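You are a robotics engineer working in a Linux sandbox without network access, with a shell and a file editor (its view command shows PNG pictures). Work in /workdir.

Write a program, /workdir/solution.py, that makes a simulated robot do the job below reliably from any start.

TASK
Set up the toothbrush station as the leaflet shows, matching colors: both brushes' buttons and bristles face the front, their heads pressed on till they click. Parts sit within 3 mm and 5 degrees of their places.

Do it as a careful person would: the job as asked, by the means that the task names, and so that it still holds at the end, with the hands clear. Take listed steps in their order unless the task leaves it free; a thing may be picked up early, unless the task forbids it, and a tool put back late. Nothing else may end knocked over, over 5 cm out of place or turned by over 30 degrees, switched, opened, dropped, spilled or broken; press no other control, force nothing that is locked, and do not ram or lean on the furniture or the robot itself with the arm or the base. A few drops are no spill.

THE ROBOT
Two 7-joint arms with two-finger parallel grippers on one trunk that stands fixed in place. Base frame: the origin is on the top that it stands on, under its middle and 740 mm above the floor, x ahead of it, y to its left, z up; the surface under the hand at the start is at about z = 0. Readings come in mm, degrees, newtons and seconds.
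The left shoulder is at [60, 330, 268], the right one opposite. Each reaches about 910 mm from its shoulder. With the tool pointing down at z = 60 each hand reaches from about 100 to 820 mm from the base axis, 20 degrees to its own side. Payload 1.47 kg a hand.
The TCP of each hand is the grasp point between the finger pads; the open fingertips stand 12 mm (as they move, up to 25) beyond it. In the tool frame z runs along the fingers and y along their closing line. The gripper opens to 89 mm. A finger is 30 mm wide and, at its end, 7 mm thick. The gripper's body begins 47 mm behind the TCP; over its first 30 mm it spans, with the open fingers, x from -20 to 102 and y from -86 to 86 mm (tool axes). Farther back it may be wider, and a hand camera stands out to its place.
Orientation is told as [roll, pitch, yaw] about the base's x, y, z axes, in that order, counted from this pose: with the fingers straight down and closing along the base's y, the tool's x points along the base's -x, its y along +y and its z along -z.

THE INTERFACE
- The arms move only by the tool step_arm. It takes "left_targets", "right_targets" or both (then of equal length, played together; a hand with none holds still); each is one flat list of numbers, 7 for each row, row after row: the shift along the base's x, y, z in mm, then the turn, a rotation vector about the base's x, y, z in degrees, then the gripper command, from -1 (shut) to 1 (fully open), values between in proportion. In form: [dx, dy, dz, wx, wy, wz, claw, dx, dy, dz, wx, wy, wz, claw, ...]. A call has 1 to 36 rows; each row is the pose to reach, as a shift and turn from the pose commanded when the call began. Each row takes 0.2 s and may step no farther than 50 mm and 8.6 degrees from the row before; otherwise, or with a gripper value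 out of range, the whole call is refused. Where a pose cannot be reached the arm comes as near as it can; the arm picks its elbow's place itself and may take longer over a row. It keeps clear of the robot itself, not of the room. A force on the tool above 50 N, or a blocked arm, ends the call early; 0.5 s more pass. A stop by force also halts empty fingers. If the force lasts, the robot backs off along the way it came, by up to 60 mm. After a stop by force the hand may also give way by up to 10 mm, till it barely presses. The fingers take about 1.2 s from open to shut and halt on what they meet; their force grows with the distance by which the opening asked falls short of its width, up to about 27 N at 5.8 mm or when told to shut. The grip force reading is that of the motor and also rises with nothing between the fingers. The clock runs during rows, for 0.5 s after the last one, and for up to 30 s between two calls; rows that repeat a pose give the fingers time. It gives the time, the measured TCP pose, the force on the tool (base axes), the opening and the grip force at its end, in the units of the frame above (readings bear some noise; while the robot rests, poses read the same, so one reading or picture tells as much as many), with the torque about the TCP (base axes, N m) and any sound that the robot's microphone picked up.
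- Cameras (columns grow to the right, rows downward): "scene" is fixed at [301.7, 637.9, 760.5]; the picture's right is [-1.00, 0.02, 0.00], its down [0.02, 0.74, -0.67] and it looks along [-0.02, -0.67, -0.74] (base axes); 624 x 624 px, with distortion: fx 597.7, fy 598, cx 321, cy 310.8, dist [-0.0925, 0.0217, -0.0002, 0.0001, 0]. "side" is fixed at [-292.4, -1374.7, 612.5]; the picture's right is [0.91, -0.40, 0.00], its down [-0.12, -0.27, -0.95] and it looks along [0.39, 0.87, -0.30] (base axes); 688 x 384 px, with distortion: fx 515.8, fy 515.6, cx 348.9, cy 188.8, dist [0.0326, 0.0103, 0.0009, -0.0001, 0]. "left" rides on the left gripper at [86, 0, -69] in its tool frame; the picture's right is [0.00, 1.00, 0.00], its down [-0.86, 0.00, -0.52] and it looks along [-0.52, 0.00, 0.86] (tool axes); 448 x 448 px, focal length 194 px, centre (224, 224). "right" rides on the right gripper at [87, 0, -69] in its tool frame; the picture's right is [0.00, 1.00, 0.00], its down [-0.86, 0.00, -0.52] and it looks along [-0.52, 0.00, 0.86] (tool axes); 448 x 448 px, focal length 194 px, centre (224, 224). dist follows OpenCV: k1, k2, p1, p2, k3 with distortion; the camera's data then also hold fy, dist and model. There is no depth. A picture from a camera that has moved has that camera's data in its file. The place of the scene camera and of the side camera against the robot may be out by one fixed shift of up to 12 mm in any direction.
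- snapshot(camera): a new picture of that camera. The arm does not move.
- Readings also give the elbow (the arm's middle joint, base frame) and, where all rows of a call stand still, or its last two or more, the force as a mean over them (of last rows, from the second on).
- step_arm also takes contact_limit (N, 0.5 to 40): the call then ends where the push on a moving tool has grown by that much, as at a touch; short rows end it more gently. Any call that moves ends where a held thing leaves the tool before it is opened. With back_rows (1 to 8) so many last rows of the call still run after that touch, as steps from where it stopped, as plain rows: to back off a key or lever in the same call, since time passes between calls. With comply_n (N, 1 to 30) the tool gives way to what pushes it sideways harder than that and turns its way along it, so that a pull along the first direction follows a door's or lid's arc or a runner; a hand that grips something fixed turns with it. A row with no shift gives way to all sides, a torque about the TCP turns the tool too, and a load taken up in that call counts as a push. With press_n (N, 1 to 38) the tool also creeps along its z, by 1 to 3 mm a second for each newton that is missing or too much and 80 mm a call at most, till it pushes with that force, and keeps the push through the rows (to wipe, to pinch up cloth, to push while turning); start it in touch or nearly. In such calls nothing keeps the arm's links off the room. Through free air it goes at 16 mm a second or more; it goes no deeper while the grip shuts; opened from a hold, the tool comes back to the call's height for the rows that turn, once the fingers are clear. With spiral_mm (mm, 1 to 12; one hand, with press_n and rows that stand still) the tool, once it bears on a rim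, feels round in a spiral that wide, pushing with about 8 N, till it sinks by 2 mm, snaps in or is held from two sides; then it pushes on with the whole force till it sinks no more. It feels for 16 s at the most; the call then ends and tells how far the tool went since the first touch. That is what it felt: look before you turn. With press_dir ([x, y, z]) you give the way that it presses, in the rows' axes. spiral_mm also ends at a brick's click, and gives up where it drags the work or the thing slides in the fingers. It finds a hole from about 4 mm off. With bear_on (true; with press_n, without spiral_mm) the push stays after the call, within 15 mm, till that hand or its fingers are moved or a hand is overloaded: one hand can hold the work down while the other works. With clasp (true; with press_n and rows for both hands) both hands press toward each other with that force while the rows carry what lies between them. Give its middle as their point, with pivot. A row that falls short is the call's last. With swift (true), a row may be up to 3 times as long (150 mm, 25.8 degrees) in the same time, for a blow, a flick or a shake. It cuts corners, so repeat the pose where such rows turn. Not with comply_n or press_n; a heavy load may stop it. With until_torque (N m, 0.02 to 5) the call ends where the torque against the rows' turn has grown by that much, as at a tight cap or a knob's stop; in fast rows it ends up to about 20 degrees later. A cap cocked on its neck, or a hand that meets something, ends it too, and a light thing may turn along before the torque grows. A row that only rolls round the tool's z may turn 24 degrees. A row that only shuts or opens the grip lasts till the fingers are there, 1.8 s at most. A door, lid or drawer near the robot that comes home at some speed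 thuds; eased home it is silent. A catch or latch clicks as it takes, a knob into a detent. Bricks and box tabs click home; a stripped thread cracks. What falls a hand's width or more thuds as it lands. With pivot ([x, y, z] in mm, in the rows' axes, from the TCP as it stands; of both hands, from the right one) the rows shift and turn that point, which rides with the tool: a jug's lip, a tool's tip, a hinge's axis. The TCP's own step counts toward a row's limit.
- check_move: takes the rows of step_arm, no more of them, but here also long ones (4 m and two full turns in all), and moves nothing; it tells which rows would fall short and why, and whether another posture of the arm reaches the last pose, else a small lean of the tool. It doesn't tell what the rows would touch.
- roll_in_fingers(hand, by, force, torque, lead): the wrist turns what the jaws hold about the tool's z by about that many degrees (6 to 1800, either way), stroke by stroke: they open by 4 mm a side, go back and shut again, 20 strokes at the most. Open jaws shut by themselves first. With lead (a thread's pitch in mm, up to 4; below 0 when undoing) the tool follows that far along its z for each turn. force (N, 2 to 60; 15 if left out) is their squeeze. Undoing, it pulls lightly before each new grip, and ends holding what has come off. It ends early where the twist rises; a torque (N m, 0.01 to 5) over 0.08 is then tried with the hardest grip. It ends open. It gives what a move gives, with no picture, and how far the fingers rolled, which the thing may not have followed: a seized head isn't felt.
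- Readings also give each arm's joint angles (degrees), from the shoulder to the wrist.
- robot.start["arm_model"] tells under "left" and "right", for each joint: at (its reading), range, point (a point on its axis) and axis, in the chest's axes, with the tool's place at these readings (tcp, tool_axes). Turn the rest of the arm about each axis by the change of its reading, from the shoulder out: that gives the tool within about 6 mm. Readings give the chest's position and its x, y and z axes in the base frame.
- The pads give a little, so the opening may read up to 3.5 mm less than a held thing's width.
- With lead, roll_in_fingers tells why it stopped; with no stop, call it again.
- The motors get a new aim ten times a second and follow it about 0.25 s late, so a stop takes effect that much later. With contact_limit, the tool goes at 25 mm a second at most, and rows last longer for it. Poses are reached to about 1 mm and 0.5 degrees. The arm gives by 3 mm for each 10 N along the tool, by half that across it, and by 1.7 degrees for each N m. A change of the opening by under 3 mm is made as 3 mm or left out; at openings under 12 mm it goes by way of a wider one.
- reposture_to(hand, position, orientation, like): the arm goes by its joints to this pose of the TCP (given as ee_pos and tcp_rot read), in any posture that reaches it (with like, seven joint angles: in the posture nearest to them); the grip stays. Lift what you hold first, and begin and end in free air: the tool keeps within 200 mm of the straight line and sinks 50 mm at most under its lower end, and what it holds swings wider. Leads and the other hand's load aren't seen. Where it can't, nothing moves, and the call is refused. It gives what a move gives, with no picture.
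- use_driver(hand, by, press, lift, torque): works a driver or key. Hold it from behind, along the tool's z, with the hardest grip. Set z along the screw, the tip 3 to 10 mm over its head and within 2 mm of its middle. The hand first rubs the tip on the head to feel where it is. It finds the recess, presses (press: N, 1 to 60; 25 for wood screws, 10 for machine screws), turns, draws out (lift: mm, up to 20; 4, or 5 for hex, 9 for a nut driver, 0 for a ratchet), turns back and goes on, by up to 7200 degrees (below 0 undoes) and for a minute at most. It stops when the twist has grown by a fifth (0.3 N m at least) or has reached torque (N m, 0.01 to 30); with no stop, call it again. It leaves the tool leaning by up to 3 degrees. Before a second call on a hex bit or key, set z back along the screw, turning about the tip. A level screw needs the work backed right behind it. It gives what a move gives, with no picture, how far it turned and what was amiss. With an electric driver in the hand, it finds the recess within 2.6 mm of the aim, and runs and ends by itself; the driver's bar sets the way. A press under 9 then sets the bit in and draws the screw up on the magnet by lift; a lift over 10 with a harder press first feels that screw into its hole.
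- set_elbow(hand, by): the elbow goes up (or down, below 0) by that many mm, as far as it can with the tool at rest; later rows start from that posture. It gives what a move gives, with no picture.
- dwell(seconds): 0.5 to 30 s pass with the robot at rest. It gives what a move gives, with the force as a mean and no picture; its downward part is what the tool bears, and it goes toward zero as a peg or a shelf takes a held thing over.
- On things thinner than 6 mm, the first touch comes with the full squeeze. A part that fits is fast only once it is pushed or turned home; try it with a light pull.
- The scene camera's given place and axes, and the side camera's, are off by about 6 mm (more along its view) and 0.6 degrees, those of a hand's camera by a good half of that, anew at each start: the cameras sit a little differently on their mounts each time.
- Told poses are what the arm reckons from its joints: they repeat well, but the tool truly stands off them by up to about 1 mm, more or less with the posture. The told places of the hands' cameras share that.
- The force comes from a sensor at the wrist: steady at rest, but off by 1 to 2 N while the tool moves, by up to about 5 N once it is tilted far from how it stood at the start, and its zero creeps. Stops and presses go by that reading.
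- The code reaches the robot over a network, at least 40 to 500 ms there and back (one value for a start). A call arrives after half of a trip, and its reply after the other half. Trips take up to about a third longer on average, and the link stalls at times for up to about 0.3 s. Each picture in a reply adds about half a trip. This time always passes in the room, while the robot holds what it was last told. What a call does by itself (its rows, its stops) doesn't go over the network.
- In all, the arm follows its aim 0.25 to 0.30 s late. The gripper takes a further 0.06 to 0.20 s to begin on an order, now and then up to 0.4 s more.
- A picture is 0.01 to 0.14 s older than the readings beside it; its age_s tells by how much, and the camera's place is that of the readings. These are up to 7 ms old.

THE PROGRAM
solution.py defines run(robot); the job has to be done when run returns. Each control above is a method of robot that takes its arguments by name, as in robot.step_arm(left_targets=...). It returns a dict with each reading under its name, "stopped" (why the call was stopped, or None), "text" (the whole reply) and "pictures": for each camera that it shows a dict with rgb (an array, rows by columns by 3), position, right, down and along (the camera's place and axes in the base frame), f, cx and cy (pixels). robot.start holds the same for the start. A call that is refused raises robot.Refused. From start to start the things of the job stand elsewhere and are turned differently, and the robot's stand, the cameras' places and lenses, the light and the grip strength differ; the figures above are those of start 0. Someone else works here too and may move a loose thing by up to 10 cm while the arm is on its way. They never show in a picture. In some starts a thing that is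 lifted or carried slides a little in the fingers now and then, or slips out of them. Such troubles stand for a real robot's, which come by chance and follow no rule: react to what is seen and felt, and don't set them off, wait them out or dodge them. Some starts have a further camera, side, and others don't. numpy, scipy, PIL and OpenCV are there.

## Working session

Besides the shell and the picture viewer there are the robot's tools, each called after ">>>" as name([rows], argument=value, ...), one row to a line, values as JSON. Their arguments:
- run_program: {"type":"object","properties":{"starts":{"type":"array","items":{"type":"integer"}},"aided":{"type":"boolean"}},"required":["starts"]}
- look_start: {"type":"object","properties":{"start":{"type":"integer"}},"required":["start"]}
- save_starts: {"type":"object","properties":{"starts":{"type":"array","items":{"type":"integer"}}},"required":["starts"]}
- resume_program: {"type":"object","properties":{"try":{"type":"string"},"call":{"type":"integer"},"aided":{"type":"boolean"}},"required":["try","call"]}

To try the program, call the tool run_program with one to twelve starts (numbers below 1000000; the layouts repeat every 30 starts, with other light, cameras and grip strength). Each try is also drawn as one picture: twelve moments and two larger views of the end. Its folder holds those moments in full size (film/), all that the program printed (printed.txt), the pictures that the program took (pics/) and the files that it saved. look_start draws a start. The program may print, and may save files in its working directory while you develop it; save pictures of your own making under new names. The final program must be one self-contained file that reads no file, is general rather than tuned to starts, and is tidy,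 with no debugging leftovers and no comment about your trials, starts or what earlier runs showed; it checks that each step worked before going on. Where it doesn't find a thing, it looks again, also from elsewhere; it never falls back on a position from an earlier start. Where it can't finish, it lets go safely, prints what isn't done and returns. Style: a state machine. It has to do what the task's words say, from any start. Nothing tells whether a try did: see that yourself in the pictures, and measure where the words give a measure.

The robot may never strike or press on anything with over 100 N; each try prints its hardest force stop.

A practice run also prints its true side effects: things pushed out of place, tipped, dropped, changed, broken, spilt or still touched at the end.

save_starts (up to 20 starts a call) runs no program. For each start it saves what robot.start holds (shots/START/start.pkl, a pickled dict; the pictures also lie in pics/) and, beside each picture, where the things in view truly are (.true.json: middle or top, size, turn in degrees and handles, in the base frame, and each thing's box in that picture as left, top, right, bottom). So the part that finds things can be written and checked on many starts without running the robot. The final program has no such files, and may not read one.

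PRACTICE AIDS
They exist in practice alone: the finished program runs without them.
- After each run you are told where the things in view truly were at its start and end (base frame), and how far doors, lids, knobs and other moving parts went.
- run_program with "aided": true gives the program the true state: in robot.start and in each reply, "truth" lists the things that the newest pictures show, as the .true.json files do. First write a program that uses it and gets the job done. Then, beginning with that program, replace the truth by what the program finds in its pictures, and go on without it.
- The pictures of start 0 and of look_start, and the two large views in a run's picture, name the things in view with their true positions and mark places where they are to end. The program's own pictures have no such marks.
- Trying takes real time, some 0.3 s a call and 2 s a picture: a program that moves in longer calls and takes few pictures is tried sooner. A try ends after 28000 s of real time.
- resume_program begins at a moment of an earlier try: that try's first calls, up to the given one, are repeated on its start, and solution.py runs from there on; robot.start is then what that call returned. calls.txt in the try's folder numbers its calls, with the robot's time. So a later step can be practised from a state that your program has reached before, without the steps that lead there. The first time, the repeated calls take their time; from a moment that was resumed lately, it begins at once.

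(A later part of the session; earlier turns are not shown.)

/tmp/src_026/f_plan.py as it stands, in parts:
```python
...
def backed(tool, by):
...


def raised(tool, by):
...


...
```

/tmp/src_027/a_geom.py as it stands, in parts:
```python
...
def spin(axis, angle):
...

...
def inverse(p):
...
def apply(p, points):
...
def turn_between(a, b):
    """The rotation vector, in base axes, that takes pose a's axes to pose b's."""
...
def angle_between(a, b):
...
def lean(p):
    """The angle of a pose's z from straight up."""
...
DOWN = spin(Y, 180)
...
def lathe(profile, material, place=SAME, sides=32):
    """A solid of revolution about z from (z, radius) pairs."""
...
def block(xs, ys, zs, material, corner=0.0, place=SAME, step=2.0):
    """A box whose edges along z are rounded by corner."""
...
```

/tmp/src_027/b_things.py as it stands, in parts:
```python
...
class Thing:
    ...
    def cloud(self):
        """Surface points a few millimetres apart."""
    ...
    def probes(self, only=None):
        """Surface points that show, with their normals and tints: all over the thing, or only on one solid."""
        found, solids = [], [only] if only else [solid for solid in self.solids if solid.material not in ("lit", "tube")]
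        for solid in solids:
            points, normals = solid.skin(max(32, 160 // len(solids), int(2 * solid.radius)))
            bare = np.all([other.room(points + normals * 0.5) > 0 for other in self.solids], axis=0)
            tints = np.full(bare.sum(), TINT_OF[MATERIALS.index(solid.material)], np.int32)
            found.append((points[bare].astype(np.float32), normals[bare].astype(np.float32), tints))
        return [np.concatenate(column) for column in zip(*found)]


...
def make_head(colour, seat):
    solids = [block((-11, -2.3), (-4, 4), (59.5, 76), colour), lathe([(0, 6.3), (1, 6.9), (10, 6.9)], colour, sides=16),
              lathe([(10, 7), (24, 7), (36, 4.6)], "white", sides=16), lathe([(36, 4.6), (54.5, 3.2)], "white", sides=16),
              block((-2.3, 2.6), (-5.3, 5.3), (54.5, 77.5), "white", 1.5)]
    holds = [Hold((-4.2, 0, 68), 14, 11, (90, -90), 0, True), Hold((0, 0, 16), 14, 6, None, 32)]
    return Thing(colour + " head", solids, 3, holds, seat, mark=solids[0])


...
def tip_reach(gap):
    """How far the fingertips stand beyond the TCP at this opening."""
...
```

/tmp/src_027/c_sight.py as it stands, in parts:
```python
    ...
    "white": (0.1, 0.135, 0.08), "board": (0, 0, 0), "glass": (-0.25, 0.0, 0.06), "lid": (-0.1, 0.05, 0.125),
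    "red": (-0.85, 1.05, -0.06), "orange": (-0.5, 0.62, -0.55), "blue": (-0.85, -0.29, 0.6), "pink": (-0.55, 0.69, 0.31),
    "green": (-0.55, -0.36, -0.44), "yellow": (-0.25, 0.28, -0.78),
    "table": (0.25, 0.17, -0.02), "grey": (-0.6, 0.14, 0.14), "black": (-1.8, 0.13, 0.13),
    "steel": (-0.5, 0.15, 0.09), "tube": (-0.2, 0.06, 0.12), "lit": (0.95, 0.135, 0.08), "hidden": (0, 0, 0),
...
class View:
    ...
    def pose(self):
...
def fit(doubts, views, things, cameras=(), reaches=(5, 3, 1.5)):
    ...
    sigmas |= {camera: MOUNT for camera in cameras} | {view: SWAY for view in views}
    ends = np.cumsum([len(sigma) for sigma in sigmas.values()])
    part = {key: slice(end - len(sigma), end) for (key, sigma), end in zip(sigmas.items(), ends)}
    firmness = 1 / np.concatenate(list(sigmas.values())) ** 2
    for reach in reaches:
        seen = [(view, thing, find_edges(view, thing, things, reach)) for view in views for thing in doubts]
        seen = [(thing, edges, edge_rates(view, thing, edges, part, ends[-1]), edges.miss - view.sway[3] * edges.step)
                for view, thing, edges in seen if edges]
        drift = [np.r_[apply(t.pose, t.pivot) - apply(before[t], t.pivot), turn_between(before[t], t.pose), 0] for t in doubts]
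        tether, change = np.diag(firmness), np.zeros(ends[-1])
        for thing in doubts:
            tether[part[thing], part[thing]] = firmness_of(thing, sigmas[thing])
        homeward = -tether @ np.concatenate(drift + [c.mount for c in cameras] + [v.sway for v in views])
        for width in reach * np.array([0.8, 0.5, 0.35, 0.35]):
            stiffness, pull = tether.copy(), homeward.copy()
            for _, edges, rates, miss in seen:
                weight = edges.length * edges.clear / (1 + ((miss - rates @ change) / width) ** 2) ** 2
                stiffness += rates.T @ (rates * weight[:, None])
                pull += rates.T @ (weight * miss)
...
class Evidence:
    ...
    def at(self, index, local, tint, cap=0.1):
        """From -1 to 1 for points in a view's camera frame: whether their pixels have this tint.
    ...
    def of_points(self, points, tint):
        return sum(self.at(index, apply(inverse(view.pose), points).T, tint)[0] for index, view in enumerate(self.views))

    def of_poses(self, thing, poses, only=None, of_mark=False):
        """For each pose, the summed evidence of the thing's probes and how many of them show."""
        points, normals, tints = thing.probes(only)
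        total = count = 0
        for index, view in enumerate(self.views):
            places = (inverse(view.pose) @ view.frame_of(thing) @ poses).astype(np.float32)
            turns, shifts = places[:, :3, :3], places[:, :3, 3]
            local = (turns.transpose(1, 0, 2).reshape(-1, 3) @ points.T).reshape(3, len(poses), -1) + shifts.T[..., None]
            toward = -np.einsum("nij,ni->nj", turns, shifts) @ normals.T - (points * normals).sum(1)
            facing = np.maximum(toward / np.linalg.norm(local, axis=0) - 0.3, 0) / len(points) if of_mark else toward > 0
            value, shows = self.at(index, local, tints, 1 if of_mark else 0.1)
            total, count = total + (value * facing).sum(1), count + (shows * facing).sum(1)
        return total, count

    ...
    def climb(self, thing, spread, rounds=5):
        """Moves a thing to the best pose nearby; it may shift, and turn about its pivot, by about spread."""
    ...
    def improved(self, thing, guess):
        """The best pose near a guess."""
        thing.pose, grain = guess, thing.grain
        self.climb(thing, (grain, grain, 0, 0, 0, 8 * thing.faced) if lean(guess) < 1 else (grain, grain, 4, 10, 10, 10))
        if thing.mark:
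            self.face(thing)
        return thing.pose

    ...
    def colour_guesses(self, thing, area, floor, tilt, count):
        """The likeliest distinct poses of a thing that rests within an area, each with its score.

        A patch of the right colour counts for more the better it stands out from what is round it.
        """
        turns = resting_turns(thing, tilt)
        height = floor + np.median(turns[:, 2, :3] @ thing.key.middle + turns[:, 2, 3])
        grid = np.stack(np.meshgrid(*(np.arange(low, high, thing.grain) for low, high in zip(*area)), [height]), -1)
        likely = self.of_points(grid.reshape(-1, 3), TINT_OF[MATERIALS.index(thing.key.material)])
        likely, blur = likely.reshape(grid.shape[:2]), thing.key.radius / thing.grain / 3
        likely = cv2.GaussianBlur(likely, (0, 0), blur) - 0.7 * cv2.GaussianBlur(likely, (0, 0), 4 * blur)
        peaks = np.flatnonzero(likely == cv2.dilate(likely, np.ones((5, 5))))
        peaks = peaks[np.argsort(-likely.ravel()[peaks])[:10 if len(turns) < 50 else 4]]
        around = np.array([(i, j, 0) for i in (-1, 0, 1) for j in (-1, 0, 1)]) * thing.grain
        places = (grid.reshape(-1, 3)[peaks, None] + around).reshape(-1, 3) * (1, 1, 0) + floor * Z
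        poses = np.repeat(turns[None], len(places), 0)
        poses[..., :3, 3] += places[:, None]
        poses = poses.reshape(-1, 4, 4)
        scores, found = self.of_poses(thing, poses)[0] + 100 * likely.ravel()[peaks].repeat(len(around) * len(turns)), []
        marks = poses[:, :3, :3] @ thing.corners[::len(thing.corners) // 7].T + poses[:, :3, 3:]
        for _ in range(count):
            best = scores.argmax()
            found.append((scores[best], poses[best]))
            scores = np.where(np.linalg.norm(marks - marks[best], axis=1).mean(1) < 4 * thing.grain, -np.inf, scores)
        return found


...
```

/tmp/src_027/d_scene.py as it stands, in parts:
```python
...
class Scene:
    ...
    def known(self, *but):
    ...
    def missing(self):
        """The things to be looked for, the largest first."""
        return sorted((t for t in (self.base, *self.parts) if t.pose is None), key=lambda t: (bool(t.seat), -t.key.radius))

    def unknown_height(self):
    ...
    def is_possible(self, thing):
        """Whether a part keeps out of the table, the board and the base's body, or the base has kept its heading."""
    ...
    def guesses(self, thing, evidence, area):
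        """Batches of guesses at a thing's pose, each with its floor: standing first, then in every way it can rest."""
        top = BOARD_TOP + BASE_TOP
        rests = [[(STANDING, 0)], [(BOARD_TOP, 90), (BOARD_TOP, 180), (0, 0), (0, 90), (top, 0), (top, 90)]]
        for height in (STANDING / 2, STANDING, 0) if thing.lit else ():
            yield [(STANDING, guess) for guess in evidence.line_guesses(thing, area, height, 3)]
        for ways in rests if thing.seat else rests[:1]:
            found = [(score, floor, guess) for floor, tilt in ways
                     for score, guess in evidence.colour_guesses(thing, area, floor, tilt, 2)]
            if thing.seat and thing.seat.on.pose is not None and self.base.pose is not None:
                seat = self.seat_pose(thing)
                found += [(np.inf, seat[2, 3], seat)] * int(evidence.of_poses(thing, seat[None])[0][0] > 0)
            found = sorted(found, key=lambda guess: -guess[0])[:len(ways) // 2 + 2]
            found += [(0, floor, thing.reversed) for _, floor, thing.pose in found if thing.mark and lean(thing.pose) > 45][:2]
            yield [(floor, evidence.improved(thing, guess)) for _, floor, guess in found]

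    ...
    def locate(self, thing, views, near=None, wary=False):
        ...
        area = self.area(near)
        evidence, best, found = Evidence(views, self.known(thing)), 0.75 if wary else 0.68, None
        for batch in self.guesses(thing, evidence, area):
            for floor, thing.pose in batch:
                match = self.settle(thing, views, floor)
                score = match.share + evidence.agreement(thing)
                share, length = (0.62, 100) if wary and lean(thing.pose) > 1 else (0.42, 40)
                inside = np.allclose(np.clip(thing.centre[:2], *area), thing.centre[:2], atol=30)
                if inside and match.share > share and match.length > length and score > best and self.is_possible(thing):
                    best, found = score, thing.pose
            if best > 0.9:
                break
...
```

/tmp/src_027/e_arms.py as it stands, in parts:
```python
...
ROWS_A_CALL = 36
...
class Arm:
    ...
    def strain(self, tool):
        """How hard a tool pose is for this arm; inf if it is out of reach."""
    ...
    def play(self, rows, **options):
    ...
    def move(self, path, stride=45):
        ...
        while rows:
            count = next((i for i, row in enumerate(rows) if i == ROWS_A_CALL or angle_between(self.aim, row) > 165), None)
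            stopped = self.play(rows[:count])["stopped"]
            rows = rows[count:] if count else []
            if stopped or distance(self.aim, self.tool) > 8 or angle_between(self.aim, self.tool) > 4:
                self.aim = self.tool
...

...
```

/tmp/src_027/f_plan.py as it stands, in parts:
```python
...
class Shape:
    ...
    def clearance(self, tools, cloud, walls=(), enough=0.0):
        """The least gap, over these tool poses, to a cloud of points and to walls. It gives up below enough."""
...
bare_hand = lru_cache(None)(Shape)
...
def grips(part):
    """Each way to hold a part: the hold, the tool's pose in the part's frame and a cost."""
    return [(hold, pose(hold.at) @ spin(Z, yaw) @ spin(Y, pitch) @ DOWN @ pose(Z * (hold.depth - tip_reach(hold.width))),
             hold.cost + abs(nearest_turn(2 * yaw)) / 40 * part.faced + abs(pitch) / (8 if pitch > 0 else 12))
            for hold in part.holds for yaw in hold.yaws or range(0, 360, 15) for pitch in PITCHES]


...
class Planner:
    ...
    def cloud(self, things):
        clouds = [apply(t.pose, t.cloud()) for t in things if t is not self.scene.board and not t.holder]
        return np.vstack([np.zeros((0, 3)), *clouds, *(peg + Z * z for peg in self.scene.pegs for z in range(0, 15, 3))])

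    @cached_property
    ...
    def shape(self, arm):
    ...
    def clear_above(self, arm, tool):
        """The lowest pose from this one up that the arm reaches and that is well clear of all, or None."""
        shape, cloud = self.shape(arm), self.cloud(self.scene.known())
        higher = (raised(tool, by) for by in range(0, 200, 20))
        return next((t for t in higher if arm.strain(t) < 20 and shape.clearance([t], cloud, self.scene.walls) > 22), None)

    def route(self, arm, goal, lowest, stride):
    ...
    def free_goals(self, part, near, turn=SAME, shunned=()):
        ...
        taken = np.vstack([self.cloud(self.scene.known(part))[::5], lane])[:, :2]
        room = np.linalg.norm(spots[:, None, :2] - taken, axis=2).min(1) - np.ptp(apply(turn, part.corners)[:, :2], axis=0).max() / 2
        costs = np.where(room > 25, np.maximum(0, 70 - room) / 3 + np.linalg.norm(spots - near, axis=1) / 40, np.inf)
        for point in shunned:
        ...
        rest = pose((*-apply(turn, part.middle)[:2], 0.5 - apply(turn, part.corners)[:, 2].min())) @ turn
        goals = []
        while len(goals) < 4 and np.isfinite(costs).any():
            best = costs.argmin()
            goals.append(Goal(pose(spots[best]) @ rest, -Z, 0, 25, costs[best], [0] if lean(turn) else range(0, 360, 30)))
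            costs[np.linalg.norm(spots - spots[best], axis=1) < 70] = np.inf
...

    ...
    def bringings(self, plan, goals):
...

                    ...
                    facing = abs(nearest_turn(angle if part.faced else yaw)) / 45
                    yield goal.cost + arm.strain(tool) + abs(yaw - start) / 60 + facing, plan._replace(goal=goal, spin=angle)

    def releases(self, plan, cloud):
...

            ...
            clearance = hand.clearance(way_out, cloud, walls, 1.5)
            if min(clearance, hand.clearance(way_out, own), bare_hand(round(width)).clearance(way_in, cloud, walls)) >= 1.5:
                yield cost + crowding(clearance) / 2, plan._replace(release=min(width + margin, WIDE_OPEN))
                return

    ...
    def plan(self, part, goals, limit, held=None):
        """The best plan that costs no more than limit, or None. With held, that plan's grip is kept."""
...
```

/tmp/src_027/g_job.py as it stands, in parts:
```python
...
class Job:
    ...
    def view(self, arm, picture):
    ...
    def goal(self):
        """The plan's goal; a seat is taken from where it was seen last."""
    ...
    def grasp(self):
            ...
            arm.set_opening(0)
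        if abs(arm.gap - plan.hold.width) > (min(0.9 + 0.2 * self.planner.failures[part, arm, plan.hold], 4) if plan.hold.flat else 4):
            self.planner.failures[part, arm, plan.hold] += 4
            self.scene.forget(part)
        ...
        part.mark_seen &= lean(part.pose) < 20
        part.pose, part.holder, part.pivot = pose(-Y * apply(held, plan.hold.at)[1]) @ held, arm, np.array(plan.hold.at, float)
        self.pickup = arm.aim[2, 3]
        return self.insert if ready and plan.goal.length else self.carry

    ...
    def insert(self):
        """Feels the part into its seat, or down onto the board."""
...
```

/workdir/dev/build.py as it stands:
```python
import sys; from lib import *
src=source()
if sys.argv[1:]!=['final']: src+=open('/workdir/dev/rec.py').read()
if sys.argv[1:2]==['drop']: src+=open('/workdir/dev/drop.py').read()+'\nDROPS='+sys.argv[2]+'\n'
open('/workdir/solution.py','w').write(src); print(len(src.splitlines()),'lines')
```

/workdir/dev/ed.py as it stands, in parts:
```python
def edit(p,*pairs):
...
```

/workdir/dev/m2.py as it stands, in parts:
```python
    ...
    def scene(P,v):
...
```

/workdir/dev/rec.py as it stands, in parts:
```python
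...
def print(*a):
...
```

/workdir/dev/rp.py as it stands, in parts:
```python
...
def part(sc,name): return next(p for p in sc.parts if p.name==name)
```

```bash
cd /workdir/dev; export OMP_NUM_THREADS=1; grep -v -E '^ +(mounts)' ../runs/027_start108/log.txt | awk '{if($1 ~ /^[0-9]+$/) t=$1+0} t>=70 && t<=97' | cut -c1-260; grep -v -E '^ +(mounts)' ../runs/027_start112/log.txt | awk '{if($1 ~ /^[0-9]+$/) t=$1+0} t>=70 && t<=112' | cut -c1-260; cat show.py
```

```text
   72   409 RELEASE   0.0s 
      #48 picture left 
   72   411 VERIFY    0.3s drawer err [0.  0.6 0.3] yaw -0.5 lean 0.5/0 | base err [ 0.3 -0.  -0. ] yaw 0.0 lean 0.3/0 | off [90.4  4.6  0.4  0.5] placed False
        fits drawer:0.88/795 drawer:0.87/795 base:0.83/449 base:0.83/444
      #49 l rows 20 lim None at [329.9, 469.9, 379.9] [0.0, -0.2, 49.9] miss [-0.1 -0.1 -0.1] F [0.0, 0.1, -0.1] gap 30.0 elb 524 J7 -137  
   77   416 CHOOSE    0.1s drawer right hold z10 pick [ -0.5  -0.   -0.5  60.4 273.9] place [ -0.1   0.2   0.   48.4 326.5] open 32 rel 30 SEAT
      #51 r rows 19 lim None at [235.7, -29.6, 111.9] [-0.5, -0.1, -0.5] miss [ 0.4 -0.5 -0.2] F [0.1, -0.2, 0.6] gap 32.1 elb 565 J7 -116  
      #52 picture right 
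      #53 r rows 4 lim None at [236.1, -30.6, 62.1] [-0.1, 0.2, -1.0] miss [0.2 0.3 0.1] F [0.0, -0.1, 0.2] gap 32.1 elb 564 J7 -118  
      #54 picture right 
      FORGET drawer
   84   426 APPROACH  0.4s drawer MISSING | base err [ 0.3 -0.  -0. ] yaw 0.0 lean 0.3/0
        fits drawer:0.90/824 drawer:0.90/823 base:0.78/437 base:0.78/435 drawer:0.23/648 drawer:0.13/743
   84   426 CHOOSE    0.0s 
      #57 r rows 12 lim None at [242.5, -31.5, 224.7] [0.0, 0.1, -19.7] miss [-0.1  0.2 -0.3] F [-0.1, -0.3, 0.2] gap 32.1 elb 558 J7 -98  
      #58 picture right 
      #61 r rows 15 lim None at [282.8, 8.2, 225.2] [-0.2, 0.1, -90.1] miss [ 0.2 -0.1  0.2] F [0.4, -0.2, 0.1] gap 32.1 elb 566 J7 -33  
      #62 picture right 
      #65 r rows 16 lim None at [322.4, -32.1, 224.5] [0.0, -0.1, -169.9] miss [-0.2 -0.4 -0.5] F [-0.1, -0.2, 0.3] gap 32.1 elb 565 J7 38  
      #66 picture right 
   96   442 FIND      1.9s 
        board err [ 0.1 -0.2 -6.3] yaw 0.0 lean 0.2/0
        base err [ 0.3 -0.6  0.2] yaw 0.1 lean 0.5/0
        drawer err [-0.4 -0.9 -1.2] yaw 0.0 lean 0.1/0
        sand timer err [-0.3  0.2 -0.3] lean 0.1/0
        yellow head err [-0.  -0.4 -0.3] yaw 0.0 lean 0.2/0
        green head err [ 0.2 -0.6 -0.4] yaw 0.8 lean 0.2/0
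        cover err [ 0.8 -1.   0. ] lean 0.3/0
        cup err [-0.5  0.6 -0.2] lean 91.8/92
        pink handle err [-0.1  0.6 -0.2] yaw 0.3 lean 0.2/0
        blue handle err [-0.2  0.6 -0.4] yaw -0.5 lean 0.2/0
        blue head err [-0.3 -1.1 -0.3] yaw -0.8 lean 0.2/0
        pink head err [ 0.2 -0.9 -0.4] yaw -1.1 lean 0.1/0
        fits base:0.86/658 base:0.86/658 base:0.90/944 base:0.90/946 base:0.80/1546 base:0.78/1546 base:0.84/3143 base:0.82/3141 drawer:0.80/1866 drawer:0.80/1981 drawer:0.63/1671 drawer:0.56/1894 drawer:0.80/1986
   96   443 CHOOSE    0.1s drawer right hold z10 pick [ -0.1  -0.   -2.   54.7 190. ] place [ -0.1   0.4   0.1  59.3 272.8] open 32 rel 30 ASIDE
      #68 r rows 24 lim None at [225.5, -115.1, 224.9] [0.0, -0.2, -9.4] miss [ 0.2  0.2 -0.1] F [-0.1, -0.1, 0.2] gap 32.1 elb 514 J7 -104  
      #69 r rows 6 lim None at [221.1, -119.0, 111.2] [-0.1, -0.1, -2.0] miss [ 0.2  0.1 -0.3] F [-0.3, -0.3, 0.3] gap 32.1 elb 537 J7 -110  
      #70 picture right 
      #71 r rows 3 lim None at [222.1, -119.0, 61.8] [0.0, -0.1, -2.0] miss [ 0.3 -0.3  0.3] F [-0.2, -0.1, 0.2] gap 32.1 elb 556 J7 -111  
      #72 picture right 
   71   419 RELEASE   0.0s 
      #47 picture left 
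   71   421 VERIFY    0.2s drawer err [-0.2 -0.   1.2] yaw 0.8 lean 0.3/0 | base err [0.3 0.3 0.7] yaw 0.1 lean 0.4/0 | off [91.6  4.8  0.4  0.8] placed False
        fits drawer:0.70/665 drawer:0.69/666 base:0.86/347 base:0.85/344
   71   422 CHOOSE    0.2s drawer left hold z10 pick [ -0.2  -0.1 180.8 249.1 257.8] place [ -0.1   0.3 180.1 235.  302.7] open 32 rel 30 SEAT
      #49 l rows 26 lim None at [183.8, 19.3, 225.2] [0.0, 0.9, 159.0] miss [ 0.9 -0.3  0.2] F [0.0, 0.2, -0.2] gap 32.8 elb 535 J7 30  
      #50 l rows 8 lim None at [184.5, 20.0, 113.4] [0.4, 0.0, -179.3] miss [0.6 0.3 0.5] F [-0.3, 0.0, 0.1] gap 32.8 elb 551 J7 50  
      #51 picture left 
      #52 l rows 4 lim None at [184.7, 18.7, 63.1] [0.0, 0.0, -179.4] miss [ 0.3 -0.4  0.3] F [-0.1, 0.0, 0.1] gap 32.8 elb 561 J7 56  
      #53 picture left 
      FORGET drawer
   81   434 APPROACH  0.4s drawer MISSING | base err [0.3 0.3 0.7] yaw 0.1 lean 0.4/0
        fits drawer:0.94/1483 drawer:0.94/1483 base:0.64/257 base:0.60/252 drawer:0.13/1728 drawer:0.15/1729
   81   434 CHOOSE    0.0s 
      #54 l rows 26 lim None at [329.7, 470.6, 379.4] [-0.1, 0.1, 49.9] miss [-0.3  0.6 -0.6] F [-0.1, 0.1, 0.0] gap 32.8 elb 481 J7 -121  
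      #57 r rows 17 lim None at [190.5, 19.1, 224.8] [-0.1, -0.3, -20.0] miss [-0.6 -0.4 -0.2] F [-0.3, -0.1, 0.0] gap 88.8 elb 562 J7 -86  
      #58 picture right 
      #61 r rows 15 lim None at [231.4, 59.3, 225.2] [-0.1, -0.1, -90.0] miss [ 0.3 -0.2  0.2] F [-0.3, 0.1, -0.1] gap 88.8 elb 565 J7 -23  
      #62 picture right 
      #65 r rows 16 lim None at [271.5, 20.0, 225.3] [0.1, -0.2, -169.8] miss [0.4 0.5 0.3] F [-0.3, 0.1, -0.1] gap 88.8 elb 566 J7 50  
      #66 picture right 
  100   458 FIND      1.9s 
        board err [ 0.1  0.1 -6.1] yaw 0.1 lean 0.2/0
        base err [0.4 0.2 0.2] yaw 0.1 lean 0.4/0
        drawer err [-0.3  0.2 -0.5] yaw -0.4 lean 0.1/0
        sand timer err [ 0.3  0.7 -0.3] lean 0.1/0
        yellow head err [ 0.  -0.1  0.1] yaw -1.6 lean 0.1/0
        green head err [ 0.3 -0.2  0.2] yaw 1.9 lean 0.1/0
        cover err [0.7 0.1 1. ] lean 0.1/0
        cup err [-0.6  0.8 -0.1] lean 0.1/0
        pink handle err [-0.3  1.1  0.5] yaw 0.6 lean 0.2/0
        blue handle err [-0.2  1.   0.1] yaw -1.2 lean 0.3/0
        blue head err [-0.  -0.8  0.1] yaw -0.3 lean 0.2/0
        pink head err [ 0.2 -0.2  0.2] yaw -2.3 lean 0.2/0
        fits base:0.82/852 base:0.82/851 base:0.87/961 base:0.87/961 base:0.77/1576 base:0.77/1575 base:0.81/3379 base:0.81/3375 drawer:0.83/2711 drawer:0.84/2712 drawer:0.67/2365 drawer:0.26/2357 drawer:0.31/2540
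      #67 r rows 21 lim None at [329.3, -470.2, 379.8] [0.1, 0.2, -50.0] miss [-0.7 -0.2 -0.2] F [-0.1, 0.2, -0.3] gap 88.8 elb 390 J7 -98  
  107   465 CHOOSE    0.2s drawer left hold z10 pick [ -0.    0.1   0.6  63.5 191. ] place [ -0.1   0.4   0.1  67.7 259.5] open 32 rel 30 ASIDE
      #69 l rows 18 lim None at [180.8, 93.0, 111.8] [0.1, 0.2, 0.6] miss [-0.3  0.3  0.5] F [-0.2, 0.0, 0.0] gap 32.8 elb 544 J7 -109  
      #70 picture left 
      #71 l rows 4 lim None at [181.8, 92.0, 61.3] [0.2, -0.4, 0.1] miss [ 0.5 -0.   0.1] F [0.0, 0.2, 0.0] gap 32.8 elb 560 J7 -110  
      #72 picture left 
"""python show.py RUN n1 n2 ... : pictures of a tape with the beliefs that followed drawn in"""
from tp import *
import re, os
def logfile(run): return next(f for f in (f'/workdir/runs/{run}/log.txt',f'/workdir/runs/{run}/printed.txt') if os.path.exists(f))
def mounts(run,cams):
    m=[eval(l.split('mounts')[1]) for l in open(logfile(run)) if l.strip().startswith('mounts')]
    if m: cams["right"].mount,cams["left"].mount=map(np.array,m[min(1,len(m)-1)])
class Hand:
    def __init__(s,n): s.name=n
def scene_of(belief):
    sc=Scene()
    for t in [sc.board,sc.base]+sc.parts:
        t.pose,h,t.placed=belief[t.name]; t.holder=h and Hand(h)
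        if h: t.pivot=np.array(t.holds[0].at,float)
    return sc
if __name__=='__main__':
    run=sys.argv[1]; S,cams=shots(run); mounts(run,cams); ims=[]; raw='raw' in sys.argv; sca=next((float(a[1:]) for a in sys.argv if a[0]=='x'),2)
    for s in S:
        if str(s.n) in sys.argv[2:]:
            sc=scene_of(s.belief)
            im=overlay(s.view,sc.known(),s=2) if not raw else np.ascontiguousarray(cv2.resize(s.view.rgb[::-1,::-1,::-1].astype(np.uint8),None,fx=2,fy=2,interpolation=cv2.INTER_CUBIC))
            im=cv2.resize(im,None,fx=sca/2,fy=sca/2,interpolation=cv2.INTER_AREA); cv2.putText(im,f'{s.n} {s.hand} {s.state}',(5,20),0,.6,(0,0,255),2); ims.append(im)
    sheet(ims,min(len(ims),max(1,int(2000/448/sca))))
```

```bash
cd /workdir/dev; export OMP_NUM_THREADS=1; grep -v -E '^ +(mounts)' ../runs/027_start114/log.txt | awk '{if($1 ~ /^[0-9]+$/) t=$1+0} t>=215 && t<=265' | cut -c1-230; echo;  grep -v -E '^ +(mounts)' ../runs/027_start113/log.txt | awk '{if($1 ~ /^[0-9]+$/) t=$1+0} t>=150 && t<=168' | cut -c1-230
```

```text
  216   651 CARRY     0.1s 
      #134 picture right 
  216   653 ALIGN     0.3s green head err [ 0.5  0.1 -0.3] yaw 0.2 lean 1.5/0 | base err [ 0.6 -0.3 -0.1] yaw -0.1 lean 0.2/0 | in hand [0.6 0.5 0.8] [-0.1 -1.1  0.2]
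        fits base:0.90/1119 base:0.85/1113 green head:0.92/185 green head:0.91/185 green head:0.89/184
      #135 r rows 13 lim 6 at [394.6, -10.3, 125.5] [-0.3, 0.8, -90.1] miss [0.6 0.6 4.6] F [0.0, -0.2, 1.5] gap 14.1 elb 553 J7 -46 stopped in row 13 (right hand): the force on the tool changed by as much as was asked; the 
  220   659 INSERT    0.0s green head err [ 1.1  0.3 -0.5] yaw -0.3 lean 0.4/1 | base err [ 0.6 -0.3 -0.1] yaw -0.1 lean 0.2/0 | out -0.4
      #136 r rows 1 lim None at [394.5, -10.5, 125.1] [-0.4, 0.8, -90.1] miss [ 0.5  0.4 -0.4] F [0.5, 0.0, 0.4] gap 27.9 elb 553 J7 -46  
      #137 r rows 5 lim None at [394.7, -11.8, 197.2] [-0.2, 0.9, -90.1] miss [ 0.1  0.1 -0.1] F [0.2, -0.3, 0.0] gap 27.9 elb 561 J7 -47  
  223   663 RELEASE   0.0s 
      #138 picture right 
  223   664 VERIFY    0.2s green head err [-0.2 -0.5 -0.1] yaw -0.3 lean 0.2/0 | base err [ 0.6 -0.3 -0.1] yaw -0.1 lean 0.2/0 | off [0.1 0.9 0.2 0.2] placed True
        fits green head:0.91/104 green head:0.81/103 green head:0.89/105 green head:0.91/105 base:0.85/1058 base:0.85/1067
  223   666 CHOOSE    0.6s cover right hold z104 pick [  0.    0.2   0.   13.4 383.5] place [ -0.2   0.1  -0.1  42.4 406.6] open 34 rel 32 SEAT
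      #140 r rows 18 lim None at [490.3, -227.4, 206.6] [0.3, 0.3, 0.1] miss [ 0.  -0.  -0.4] F [0.6, 0.0, 0.1] gap 34.1 elb 564 J7 -167  
      #141 picture right 
      #142 r rows 5 lim None at [488.6, -225.6, 153.6] [0.3, 0.3, 0.1] miss [-0.5  0.5  0.2] F [0.4, 0.0, 0.4] gap 34.1 elb 561 J7 -167  
      #143 picture right 
  230   676 APPROACH  0.3s cover err [-0.2 -0.  -1. ] lean 0.2/0 | base err [ 0.6 -0.3 -0.1] yaw -0.1 lean 0.2/0
        fits cover:0.57/256 cover:0.57/256 base:0.55/416 base:0.65/410 cover:0.58/312 cover:0.59/312
      #144 r rows 6 lim 6 at [489.2, -226.2, 131.6] [0.3, 0.3, 0.1] miss [ 0.2 -0.1 -0.4] F [0.4, -0.1, 0.3] gap 34.1 elb 559 J7 -167  
      #145 r rows 1 lim None at [489.1, -226.1, 131.6] [-0.2, 0.6, 0.1] miss [ 0.1 -0.  -0.4] F [0.1, -0.1, 0.4] gap 17.6 elb 558 J7 -167  
  234   680 GRASP     0.0s cover err [-0.7 -0.6 -1. ] lean 0.7/0 | base err [ 0.6 -0.3 -0.1] yaw -0.1 lean 0.2/0
      #146 r rows 18 lim None at [399.6, -21.6, 267.5] [0.0, 0.1, 0.1] miss [ 0.4  0.2 -0.3] F [0.4, -0.2, -0.4] gap 17.2 elb 564 J7 -138  
  238   688 CARRY     0.1s 
      #147 picture right 
  238   689 ALIGN     0.3s cover err [-1.  -0.2  4.6] lean 0.7/0 | base err [ 0.6 -0.3 -0.1] yaw -0.1 lean 0.2/0 | in hand [-0.  -0.6 -0.1] [0.1 0.6 0.2]
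        fits base:0.78/759 base:0.77/763 cover:0.51/279 cover:0.44/201 cover:0.30/205
      #148 r rows 25 lim 6 at [399.2, -21.2, 163.2] [-0.1, -0.4, 0.1] miss [ 0.7  0.2 10.1] F [0.2, 0.2, 1.4] gap 17.2 elb 559 J7 -137 stopped in row 25 (right hand): the force on the tool changed by as much as was asked; the 
  244   701 INSERT    0.0s cover err [0.2 0.  5.3] lean 0.2/1 | base err [ 0.6 -0.3 -0.1] yaw -0.1 lean 0.2/0 | out 5.1
      #149 r rows 7 lim None at [398.4, -21.3, 267.6] [-0.2, -0.3, 0.1] miss [-0.4 -0.2 -0.5] F [0.2, -0.1, -0.5] gap 17.2 elb 564 J7 -138  
  246   705 BACK_OFF  0.0s 
      #150 picture right 
  246   707 ALIGN     0.3s cover err [-0.4 -0.4  4.3] lean 1.5/1 | base err [ 0.6 -0.3 -0.1] yaw -0.1 lean 0.2/0 | in hand [-0.4 -0.9  0.4] [0.  1.8 0.3]
        fits base:0.80/739 base:0.81/735 cover:0.51/272 cover:0.45/203 cover:0.43/198
      #151 r rows 25 lim 6 at [397.9, -21.5, 163.2] [0.0, -1.5, 0.1] miss [ 0.1 -0.4  9.7] F [-0.1, 0.2, 1.0] gap 17.2 elb 560 J7 -136 stopped in row 25 (right hand): the force on the tool changed by as much as was asked; the 
  252   717 INSERT    0.0s cover err [-0.5 -0.4  4.9] lean 0.3/1 | base err [ 0.6 -0.3 -0.1] yaw -0.1 lean 0.2/0 | out 4.7
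      #152 r rows 2 lim None at [397.9, -20.8, 167.5] [-0.1, -1.5, 0.1] miss [ 0.1  0.3 -0.7] F [0.4, 0.1, -0.6] gap 17.2 elb 560 J7 -136  
  253   719 BACK_OFF  0.0s 
      #153 r rows 5 lim 6 at [399.6, -20.9, 163.4] [-0.3, -1.7, 0.1] miss [0.  0.2 9.9] F [-1.2, -0.6, 3.9] gap 17.2 elb 559 J7 -136 stopped in row 5 (right hand): the force on the tool changed by as much as was asked; the  
  255   723 INSERT    0.0s cover err [ 1.4 -0.1  4.1] lean 0.3/2 | base err [ 0.6 -0.3 -0.1] yaw -0.1 lean 0.2/0 | out 4.9
      #154 r rows 2 lim None at [399.1, -21.0, 167.9] [-0.3, -1.8, 0.1] miss [-0.5  0.1 -0.5] F [0.3, -0.1, -0.8] gap 17.2 elb 560 J7 -136  
  256   725 BACK_OFF  0.0s 
      #155 r rows 5 lim 6 at [396.5, -20.5, 162.9] [-0.2, -1.9, 0.1] miss [0.5 0.6 9.4] F [0.6, 0.2, 1.1] gap 17.2 elb 560 J7 -136 stopped in row 5 (right hand): the force on the tool changed by as much as was asked; the  
  257   729 INSERT    0.0s cover err [ 0.6 -0.6  4.6] lean 0.2/1 | base err [ 0.6 -0.3 -0.1] yaw -0.1 lean 0.2/0 | out 4.4
      #156 r rows 1 lim None at [396.0, -21.5, 162.8] [-0.2, -1.8, 0.1] miss [ 0.  -0.4 -0.1] F [0.4, 0.1, -0.1] gap 31.9 elb 560 J7 -136  
      #157 r rows 5 lim None at [394.1, -21.4, 234.9] [-0.2, -1.9, 0.1] miss [ 0.3 -0.4  0.1] F [0.3, 0.2, -0.1] gap 31.9 elb 564 J7 -137  
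  260   734 RELEASE   0.0s 
      #158 picture right 
  260   735 VERIFY    0.2s cover err [-0.8 -0.1 -0. ] lean 0.2/0 | base err [ 0.6 -0.3 -0.1] yaw -0.1 lean 0.2/0 | off [-0.2  2.   0.3  0. ] placed True
        fits cover:0.67/255 cover:0.67/255 base:0.82/624 base:0.82/624
      #159 r rows 16 lim None at [329.7, -469.8, 379.9] [-0.2, 0.1, -49.9] miss [-0.3  0.2 -0.1] F [0.1, 0.2, 0.3] gap 31.9 elb 534 J7 -143  
  265   741 CHOOSE    0.9s cup left hold z68 pick [ -0.1   0.   45.   16.3 172.3] place [ -0.2   0.1  14.9  41.2 316.1] open 69.5 rel 67.5 SEAT
      #161 l rows 12 lim None at [266.9, 442.7, 159.9] [0.3, 0.3, 45.0] miss [ 0.  -0.1 -0.3] F [-0.4, 0.1, -0.1] gap 69.3 elb 464 J7 -134  
      #162 picture left 
      #163 l rows 3 lim None at [266.4, 442.2, 115.3] [-0.1, 0.3, 45.0] miss [ 0.  -0.6 -0.6] F [-0.2, -0.1, 0.1] gap 69.3 elb 479 J7 -134  
      #164 picture left 

  153   562 CARRY     0.1s 
      #85 picture left 
  153   563 ALIGN     0.3s sand timer err [0.2 0.2 0.2] lean 0.8/0 | base err [0.4 0.  0.5] yaw -0.0 lean 0.3/0 | in hand [-0.9  0.5  0.3] [ 0.1  0.3 -0.2]
        fits base:0.91/1350 base:0.91/1350 sand timer:0.69/200 sand timer:0.67/204 sand timer:0.62/72
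      #86 l rows 14 lim 6 at [428.8, -30.4, 126.3] [0.1, -0.1, -0.3] miss [-0.   0.  17.7] F [-0.3, 0.0, 0.2] gap 21.6 elb 536 J7 -138 stopped in row 12 (left hand): the force on the tool changed by as much as was asked; the  
  156   567 INSERT    0.0s sand timer err [-0.4  0.2  0.1] lean 0.2/0 | base err [0.4 0.  0.5] yaw -0.0 lean 0.3/0 | out 12.7
      #87 l rows 3 lim None at [429.0, -30.2, 160.2] [0.0, -0.1, -0.3] miss [-0.   0.2  0.6] F [-0.2, -0.1, 0.0] gap 21.6 elb 542 J7 -137  
  158   570 BACK_OFF  0.0s 
      #88 picture left 
  158   571 ALIGN     0.3s sand timer err [ 0.3 -0.  -0.3] lean 0.8/0 | base err [0.4 0.  0.5] yaw -0.0 lean 0.3/0 | in hand [-1.6  0.2  0.6] [ 0.1  0.9 -0.1]
        fits base:0.92/1344 base:0.91/1347 sand timer:0.74/198 sand timer:0.70/201 sand timer:0.64/60
      #89 l rows 14 lim 6 at [428.4, -30.1, 113.3] [0.3, -0.5, -0.3] miss [0.4 0.  4.4] F [0.0, 0.4, 0.7] gap 21.6 elb 534 J7 -137 stopped in row 14 (left hand): the force on the tool changed by as much as was asked; the  
  162   576 INSERT    0.0s sand timer err [ 1.   0.3 -0.2] lean 0.4/1 | base err [0.4 0.  0.5] yaw -0.0 lean 0.3/0 | out -0.6
      #90 l rows 1 lim None at [428.4, -30.2, 113.1] [0.3, -0.5, -0.3] miss [ 0.4 -0.1 -0.2] F [0.3, 0.2, 0.0] gap 35.2 elb 534 J7 -137  
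      #91 l rows 5 lim None at [427.9, -30.0, 184.8] [-0.1, -0.6, -0.3] miss [ 0.5  0.3 -0.4] F [-0.1, 0.1, -0.1] gap 35.2 elb 547 J7 -136  
  164   578 RELEASE   0.0s 
      #92 picture left 
  164   580 VERIFY    0.2s sand timer err [ 0.5 -0.8  0.3] lean 0.8/0 | base err [0.4 0.  0.5] yaw -0.0 lean 0.3/0 | off [-0.   0.4  0.5  0. ] placed True
        fits sand timer:0.71/120 sand timer:0.70/118 base:0.91/1219 base:0.91/1219
      #93 l rows 18 lim None at [329.5, 470.1, 379.6] [0.0, -0.1, 50.0] miss [-0.5  0.1 -0.4] F [0.1, 0.2, -0.1] gap 35.2 elb 519 J7 -135  
```

```bash
cd /workdir; python dev/build.py final; awk 'length>120{print FILENAME": "FNR": "length}' src/*.py; python -m pyflakes solution.py 2>&1 | head
```

```text
2059 lines
src/b_things.py: 68: 121
src/b_things.py: 126: 122
src/c_sight.py: 9: 121
src/c_sight.py: 213: 127
src/c_sight.py: 270: 121
src/c_sight.py: 279: 121
src/c_sight.py: 281: 121
src/c_sight.py: 334: 121
src/c_sight.py: 386: 121
src/d_scene.py: 31: 123
src/d_scene.py: 156: 127
src/d_scene.py: 176: 121
src/e_arms.py: 112: 123
src/f_plan.py: 67: 121
src/f_plan.py: 99: 121
src/f_plan.py: 115: 123
src/f_plan.py: 147: 133
src/f_plan.py: 155: 122
src/f_plan.py: 232: 125
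src/f_plan.py: 248: 124
src/g_job.py: 251: 135
src/g_job.py: 257: 127
python3.13: No module named pyflakes
```

```bash
cd /workdir/dev; cat ed.py; cat > p.py <<'EOF'
from ed import edit
edit('src/b_things.py',
('''        found, solids = [], [only] if only else [solid for solid in self.solids if solid.material not in ("lit", "tube")]
''','''        found, solids = [], [only] if only else [s for s in self.solids if s.material not in ("lit", "tube")]
'''),
('''    solids = [block((-11, -2.3), (-4, 4), (59.5, 76), colour), lathe([(0, 6.3), (1, 6.9), (10, 6.9)], colour, sides=16),
              lathe([(10, 7), (24, 7), (36, 4.6)], "white", sides=16), lathe([(36, 4.6), (54.5, 3.2)], "white", sides=16),
''','''    solids = [block((-11, -2.3), (-4, 4), (59.5, 76), colour),
              lathe([(0, 6.3), (1, 6.9), (10, 6.9)], colour, sides=16),
              lathe([(10, 7), (24, 7), (36, 4.6)], "white", sides=16),
              lathe([(36, 4.6), (54.5, 3.2)], "white", sides=16),
'''))
edit('src/c_sight.py',
('''    "red": (-0.85, 1.05, -0.06), "orange": (-0.5, 0.62, -0.55), "blue": (-0.85, -0.29, 0.6), "pink": (-0.55, 0.69, 0.31),
    "green": (-0.55, -0.36, -0.44), "yellow": (-0.25, 0.28, -0.78),
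''','''    "red": (-0.85, 1.05, -0.06), "orange": (-0.5, 0.62, -0.55), "blue": (-0.85, -0.29, 0.6),
    "pink": (-0.55, 0.69, 0.31), "green": (-0.55, -0.36, -0.44), "yellow": (-0.25, 0.28, -0.78),
'''),
('''        drift = [np.r_[apply(t.pose, t.pivot) - apply(before[t], t.pivot), turn_between(before[t], t.pose), 0] for t in doubts]
''','''        drift = [np.r_[apply(t.pose, t.pivot) - apply(before[t], t.pivot), turn_between(before[t], t.pose), 0]
                 for t in doubts]
'''),
('''        return sum(self.at(index, apply(inverse(view.pose), points).T, tint)[0] for index, view in enumerate(self.views))
''','''        return sum(self.at(i, apply(inverse(view.pose), points).T, tint)[0] for i, view in enumerate(self.views))
'''),
('''            local = (turns.transpose(1, 0, 2).reshape(-1, 3) @ points.T).reshape(3, len(poses), -1) + shifts.T[..., None]
            toward = -np.einsum("nij,ni->nj", turns, shifts) @ normals.T - (points * normals).sum(1)
            facing = np.maximum(toward / np.linalg.norm(local, axis=0) - 0.3, 0) / len(points) if of_mark else toward > 0
''','''            turned = (turns.transpose(1, 0, 2).reshape(-1, 3) @ points.T).reshape(3, len(poses), -1)
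            local = turned + shifts.T[..., None]
            toward = -np.einsum("nij,ni->nj", turns, shifts) @ normals.T - (points * normals).sum(1)
            facing = toward > 0
            if of_mark:
                facing = np.maximum(toward / np.linalg.norm(local, axis=0) - 0.3, 0) / len(points)
'''),
('''        thing.pose, grain = guess, thing.grain
        self.climb(thing, (grain, grain, 0, 0, 0, 8 * thing.faced) if lean(guess) < 1 else (grain, grain, 4, 10, 10, 10))
''','''        thing.pose = guess
        rest = (0, 0, 0, 8 * thing.faced) if lean(guess) < 1 else (4, 10, 10, 10)
        self.climb(thing, (thing.grain, thing.grain, *rest))
'''),
('''        scores, found = self.of_poses(thing, poses)[0] + 100 * likely.ravel()[peaks].repeat(len(around) * len(turns)), []
        marks = poses[:, :3, :3] @ thing.corners[::len(thing.corners) // 7].T + poses[:, :3, 3:]
''','''        scores = self.of_poses(thing, poses)[0] + 100 * likely.ravel()[peaks].repeat(len(around) * len(turns))
        found, marks = [], poses[:, :3, :3] @ thing.corners[::len(thing.corners) // 7].T + poses[:, :3, 3:]
'''))
edit('src/d_scene.py',
('''        return sorted((t for t in (self.base, *self.parts) if t.pose is None), key=lambda t: (bool(t.seat), -t.key.radius))
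''','''        largest_first = self.base, *sorted(self.parts, key=lambda part: -part.key.radius)
        return [thing for thing in largest_first if thing.pose is None]
'''),
('''            found += [(0, floor, thing.reversed) for _, floor, thing.pose in found if thing.mark and lean(thing.pose) > 45][:2]
''','''            lying = [(floor, guess) for _, floor, guess in found if thing.mark and lean(guess) > 45]
            found += [(0, floor, thing.reversed) for floor, thing.pose in lying[:2]]
'''),
('''                if inside and match.share > share and match.length > length and score > best and self.is_possible(thing):
''','''                matches = match.share > share and match.length > length
                if inside and matches and score > best and self.is_possible(thing):
'''))
edit('src/e_arms.py',
('''            count = next((i for i, row in enumerate(rows) if i == ROWS_A_CALL or angle_between(self.aim, row) > 165), None)
            stopped = self.play(rows[:count])["stopped"]
            rows = rows[count:] if count else []
''','''            count = next((i for i, row in enumerate(rows[:ROWS_A_CALL]) if angle_between(self.aim, row) > 165),
                         ROWS_A_CALL)
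            stopped, rows = self.play(rows[:count])["stopped"], rows[count:]
'''))
edit('src/f_plan.py',
('''    return [(hold, pose(hold.at) @ spin(Z, yaw) @ spin(Y, pitch) @ DOWN @ pose(Z * (hold.depth - tip_reach(hold.width))),
''','''    return [(hold, backed(pose(hold.at) @ spin(Z, yaw) @ spin(Y, pitch) @ DOWN, tip_reach(hold.width) - hold.depth),
'''),
('''        return np.vstack([np.zeros((0, 3)), *clouds, *(peg + Z * z for peg in self.scene.pegs for z in range(0, 15, 3))])
''','''        pegs = [peg + Z * z for peg in self.scene.pegs for z in range(0, 15, 3)]
        return np.vstack([np.zeros((0, 3)), *clouds, *pegs])
'''),
('''        shape, cloud = self.shape(arm), self.cloud(self.scene.known())
        higher = (raised(tool, by) for by in range(0, 200, 20))
        return next((t for t in higher if arm.strain(t) < 20 and shape.clearance([t], cloud, self.scene.walls) > 22), None)
''','''        shape, cloud, walls = self.shape(arm), self.cloud(self.scene.known()), self.scene.walls
        higher = (raised(tool, by) for by in range(0, 200, 20))
        return next((t for t in higher if arm.strain(t) < 20 and shape.clearance([t], cloud, walls) > 22), None)
'''),
('''        room = np.linalg.norm(spots[:, None, :2] - taken, axis=2).min(1) - np.ptp(apply(turn, part.corners)[:, :2], axis=0).max() / 2
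''','''        size = np.ptp(apply(turn, part.corners)[:, :2], axis=0).max()
        room = np.linalg.norm(spots[:, None, :2] - taken, axis=2).min(1) - size / 2
'''),
('''        goals = []
''','''        goals, spins = [], [0] if lean(turn) else range(0, 360, 30)
'''),
('''costs[best], [0] if lean(turn) else range(0, 360, 30)))''','''costs[best], spins))'''),
('''                    yield goal.cost + arm.strain(tool) + abs(yaw - start) / 60 + facing, plan._replace(goal=goal, spin=angle)
''','''                    cost = goal.cost + arm.strain(tool) + abs(yaw - start) / 60 + facing
                    yield cost, plan._replace(goal=goal, spin=angle)
'''),
('''            if min(clearance, hand.clearance(way_out, own), bare_hand(round(width)).clearance(way_in, cloud, walls)) >= 1.5:
''','''            others = hand.clearance(way_out, own), bare_hand(round(width)).clearance(way_in, cloud, walls)
            if min(clearance, *others) >= 1.5:
'''))
edit('src/g_job.py',
('''        if abs(arm.gap - plan.hold.width) > (min(0.9 + 0.2 * self.planner.failures[part, arm, plan.hold], 4) if plan.hold.flat else 4):
''','''        slack = min(0.9 + 0.2 * self.planner.failures[part, arm, plan.hold], 4) if plan.hold.flat else 4
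        if abs(arm.gap - plan.hold.width) > slack:
'''),
('''        part.pose, part.holder, part.pivot = pose(-Y * apply(held, plan.hold.at)[1]) @ held, arm, np.array(plan.hold.at, float)
''','''        part.pose, part.holder = pose(-Y * apply(held, plan.hold.at)[1]) @ held, arm
        part.pivot = np.array(plan.hold.at, float)
'''))
EOF
python p.py; cd ..; awk 'length>120{print FILENAME": "FNR": "length}' src/*.py; python dev/build.py; cat > /tmp/unused.py <<'EOF'
import ast,re,sys
sys.path.insert(0,'/workdir/dev')
src=''.join(open(f'/workdir/src/{n}').read() for n in sorted(__import__('os').listdir('/workdir/src')) if n.endswith('.py'))
t=ast.parse(src); names=set()
for n in ast.walk(t):
    if isinstance(n,(ast.FunctionDef,ast.ClassDef)): names.add(n.name)
    elif isinstance(n,ast.alias): names.add((n.asname or n.name).split('.')[0])
    elif isinstance(n,ast.Name) and isinstance(n.ctx,ast.Store): names.add(n.id)
    elif isinstance(n,ast.Attribute) and isinstance(n.ctx,ast.Store): names.add(n.attr)
    elif isinstance(n,ast.arg): names.add(n.arg)
for n in sorted(names):
    if len(re.findall(r'\b'+re.escape(n)+r'\b',src))<2: print('unused',n)
EOF
python /tmp/unused.py; cd dev; export OMP_NUM_THREADS=1; time python mock.py "[3,4,9]" | tail -8
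```

```text
def edit(p,*pairs):
    p=p if p.startswith('/') else '/workdir/'+p
    s=open(p).read()
    for a,b in pairs:
        assert s.count(a)==1,(p,a,s.count(a)); s=s.replace(a,b)
    open(p,'w').write(s)
2149 lines
The toothbrush station is set up.
START 3  0 ok [] sim 334 pics 52 calls 108 cpu 24 ['set down drawer']
The toothbrush station is set up.
START 4  0 ok [] sim 326 pics 52 calls 107 cpu 23 ['set down drawer']
The toothbrush station is set up.
START 9  0 ok [] sim 345 pics 55 calls 115 cpu 24 ['set down drawer']
real	1m50.286s
user	1m48.423s
sys	0m1.804s
```

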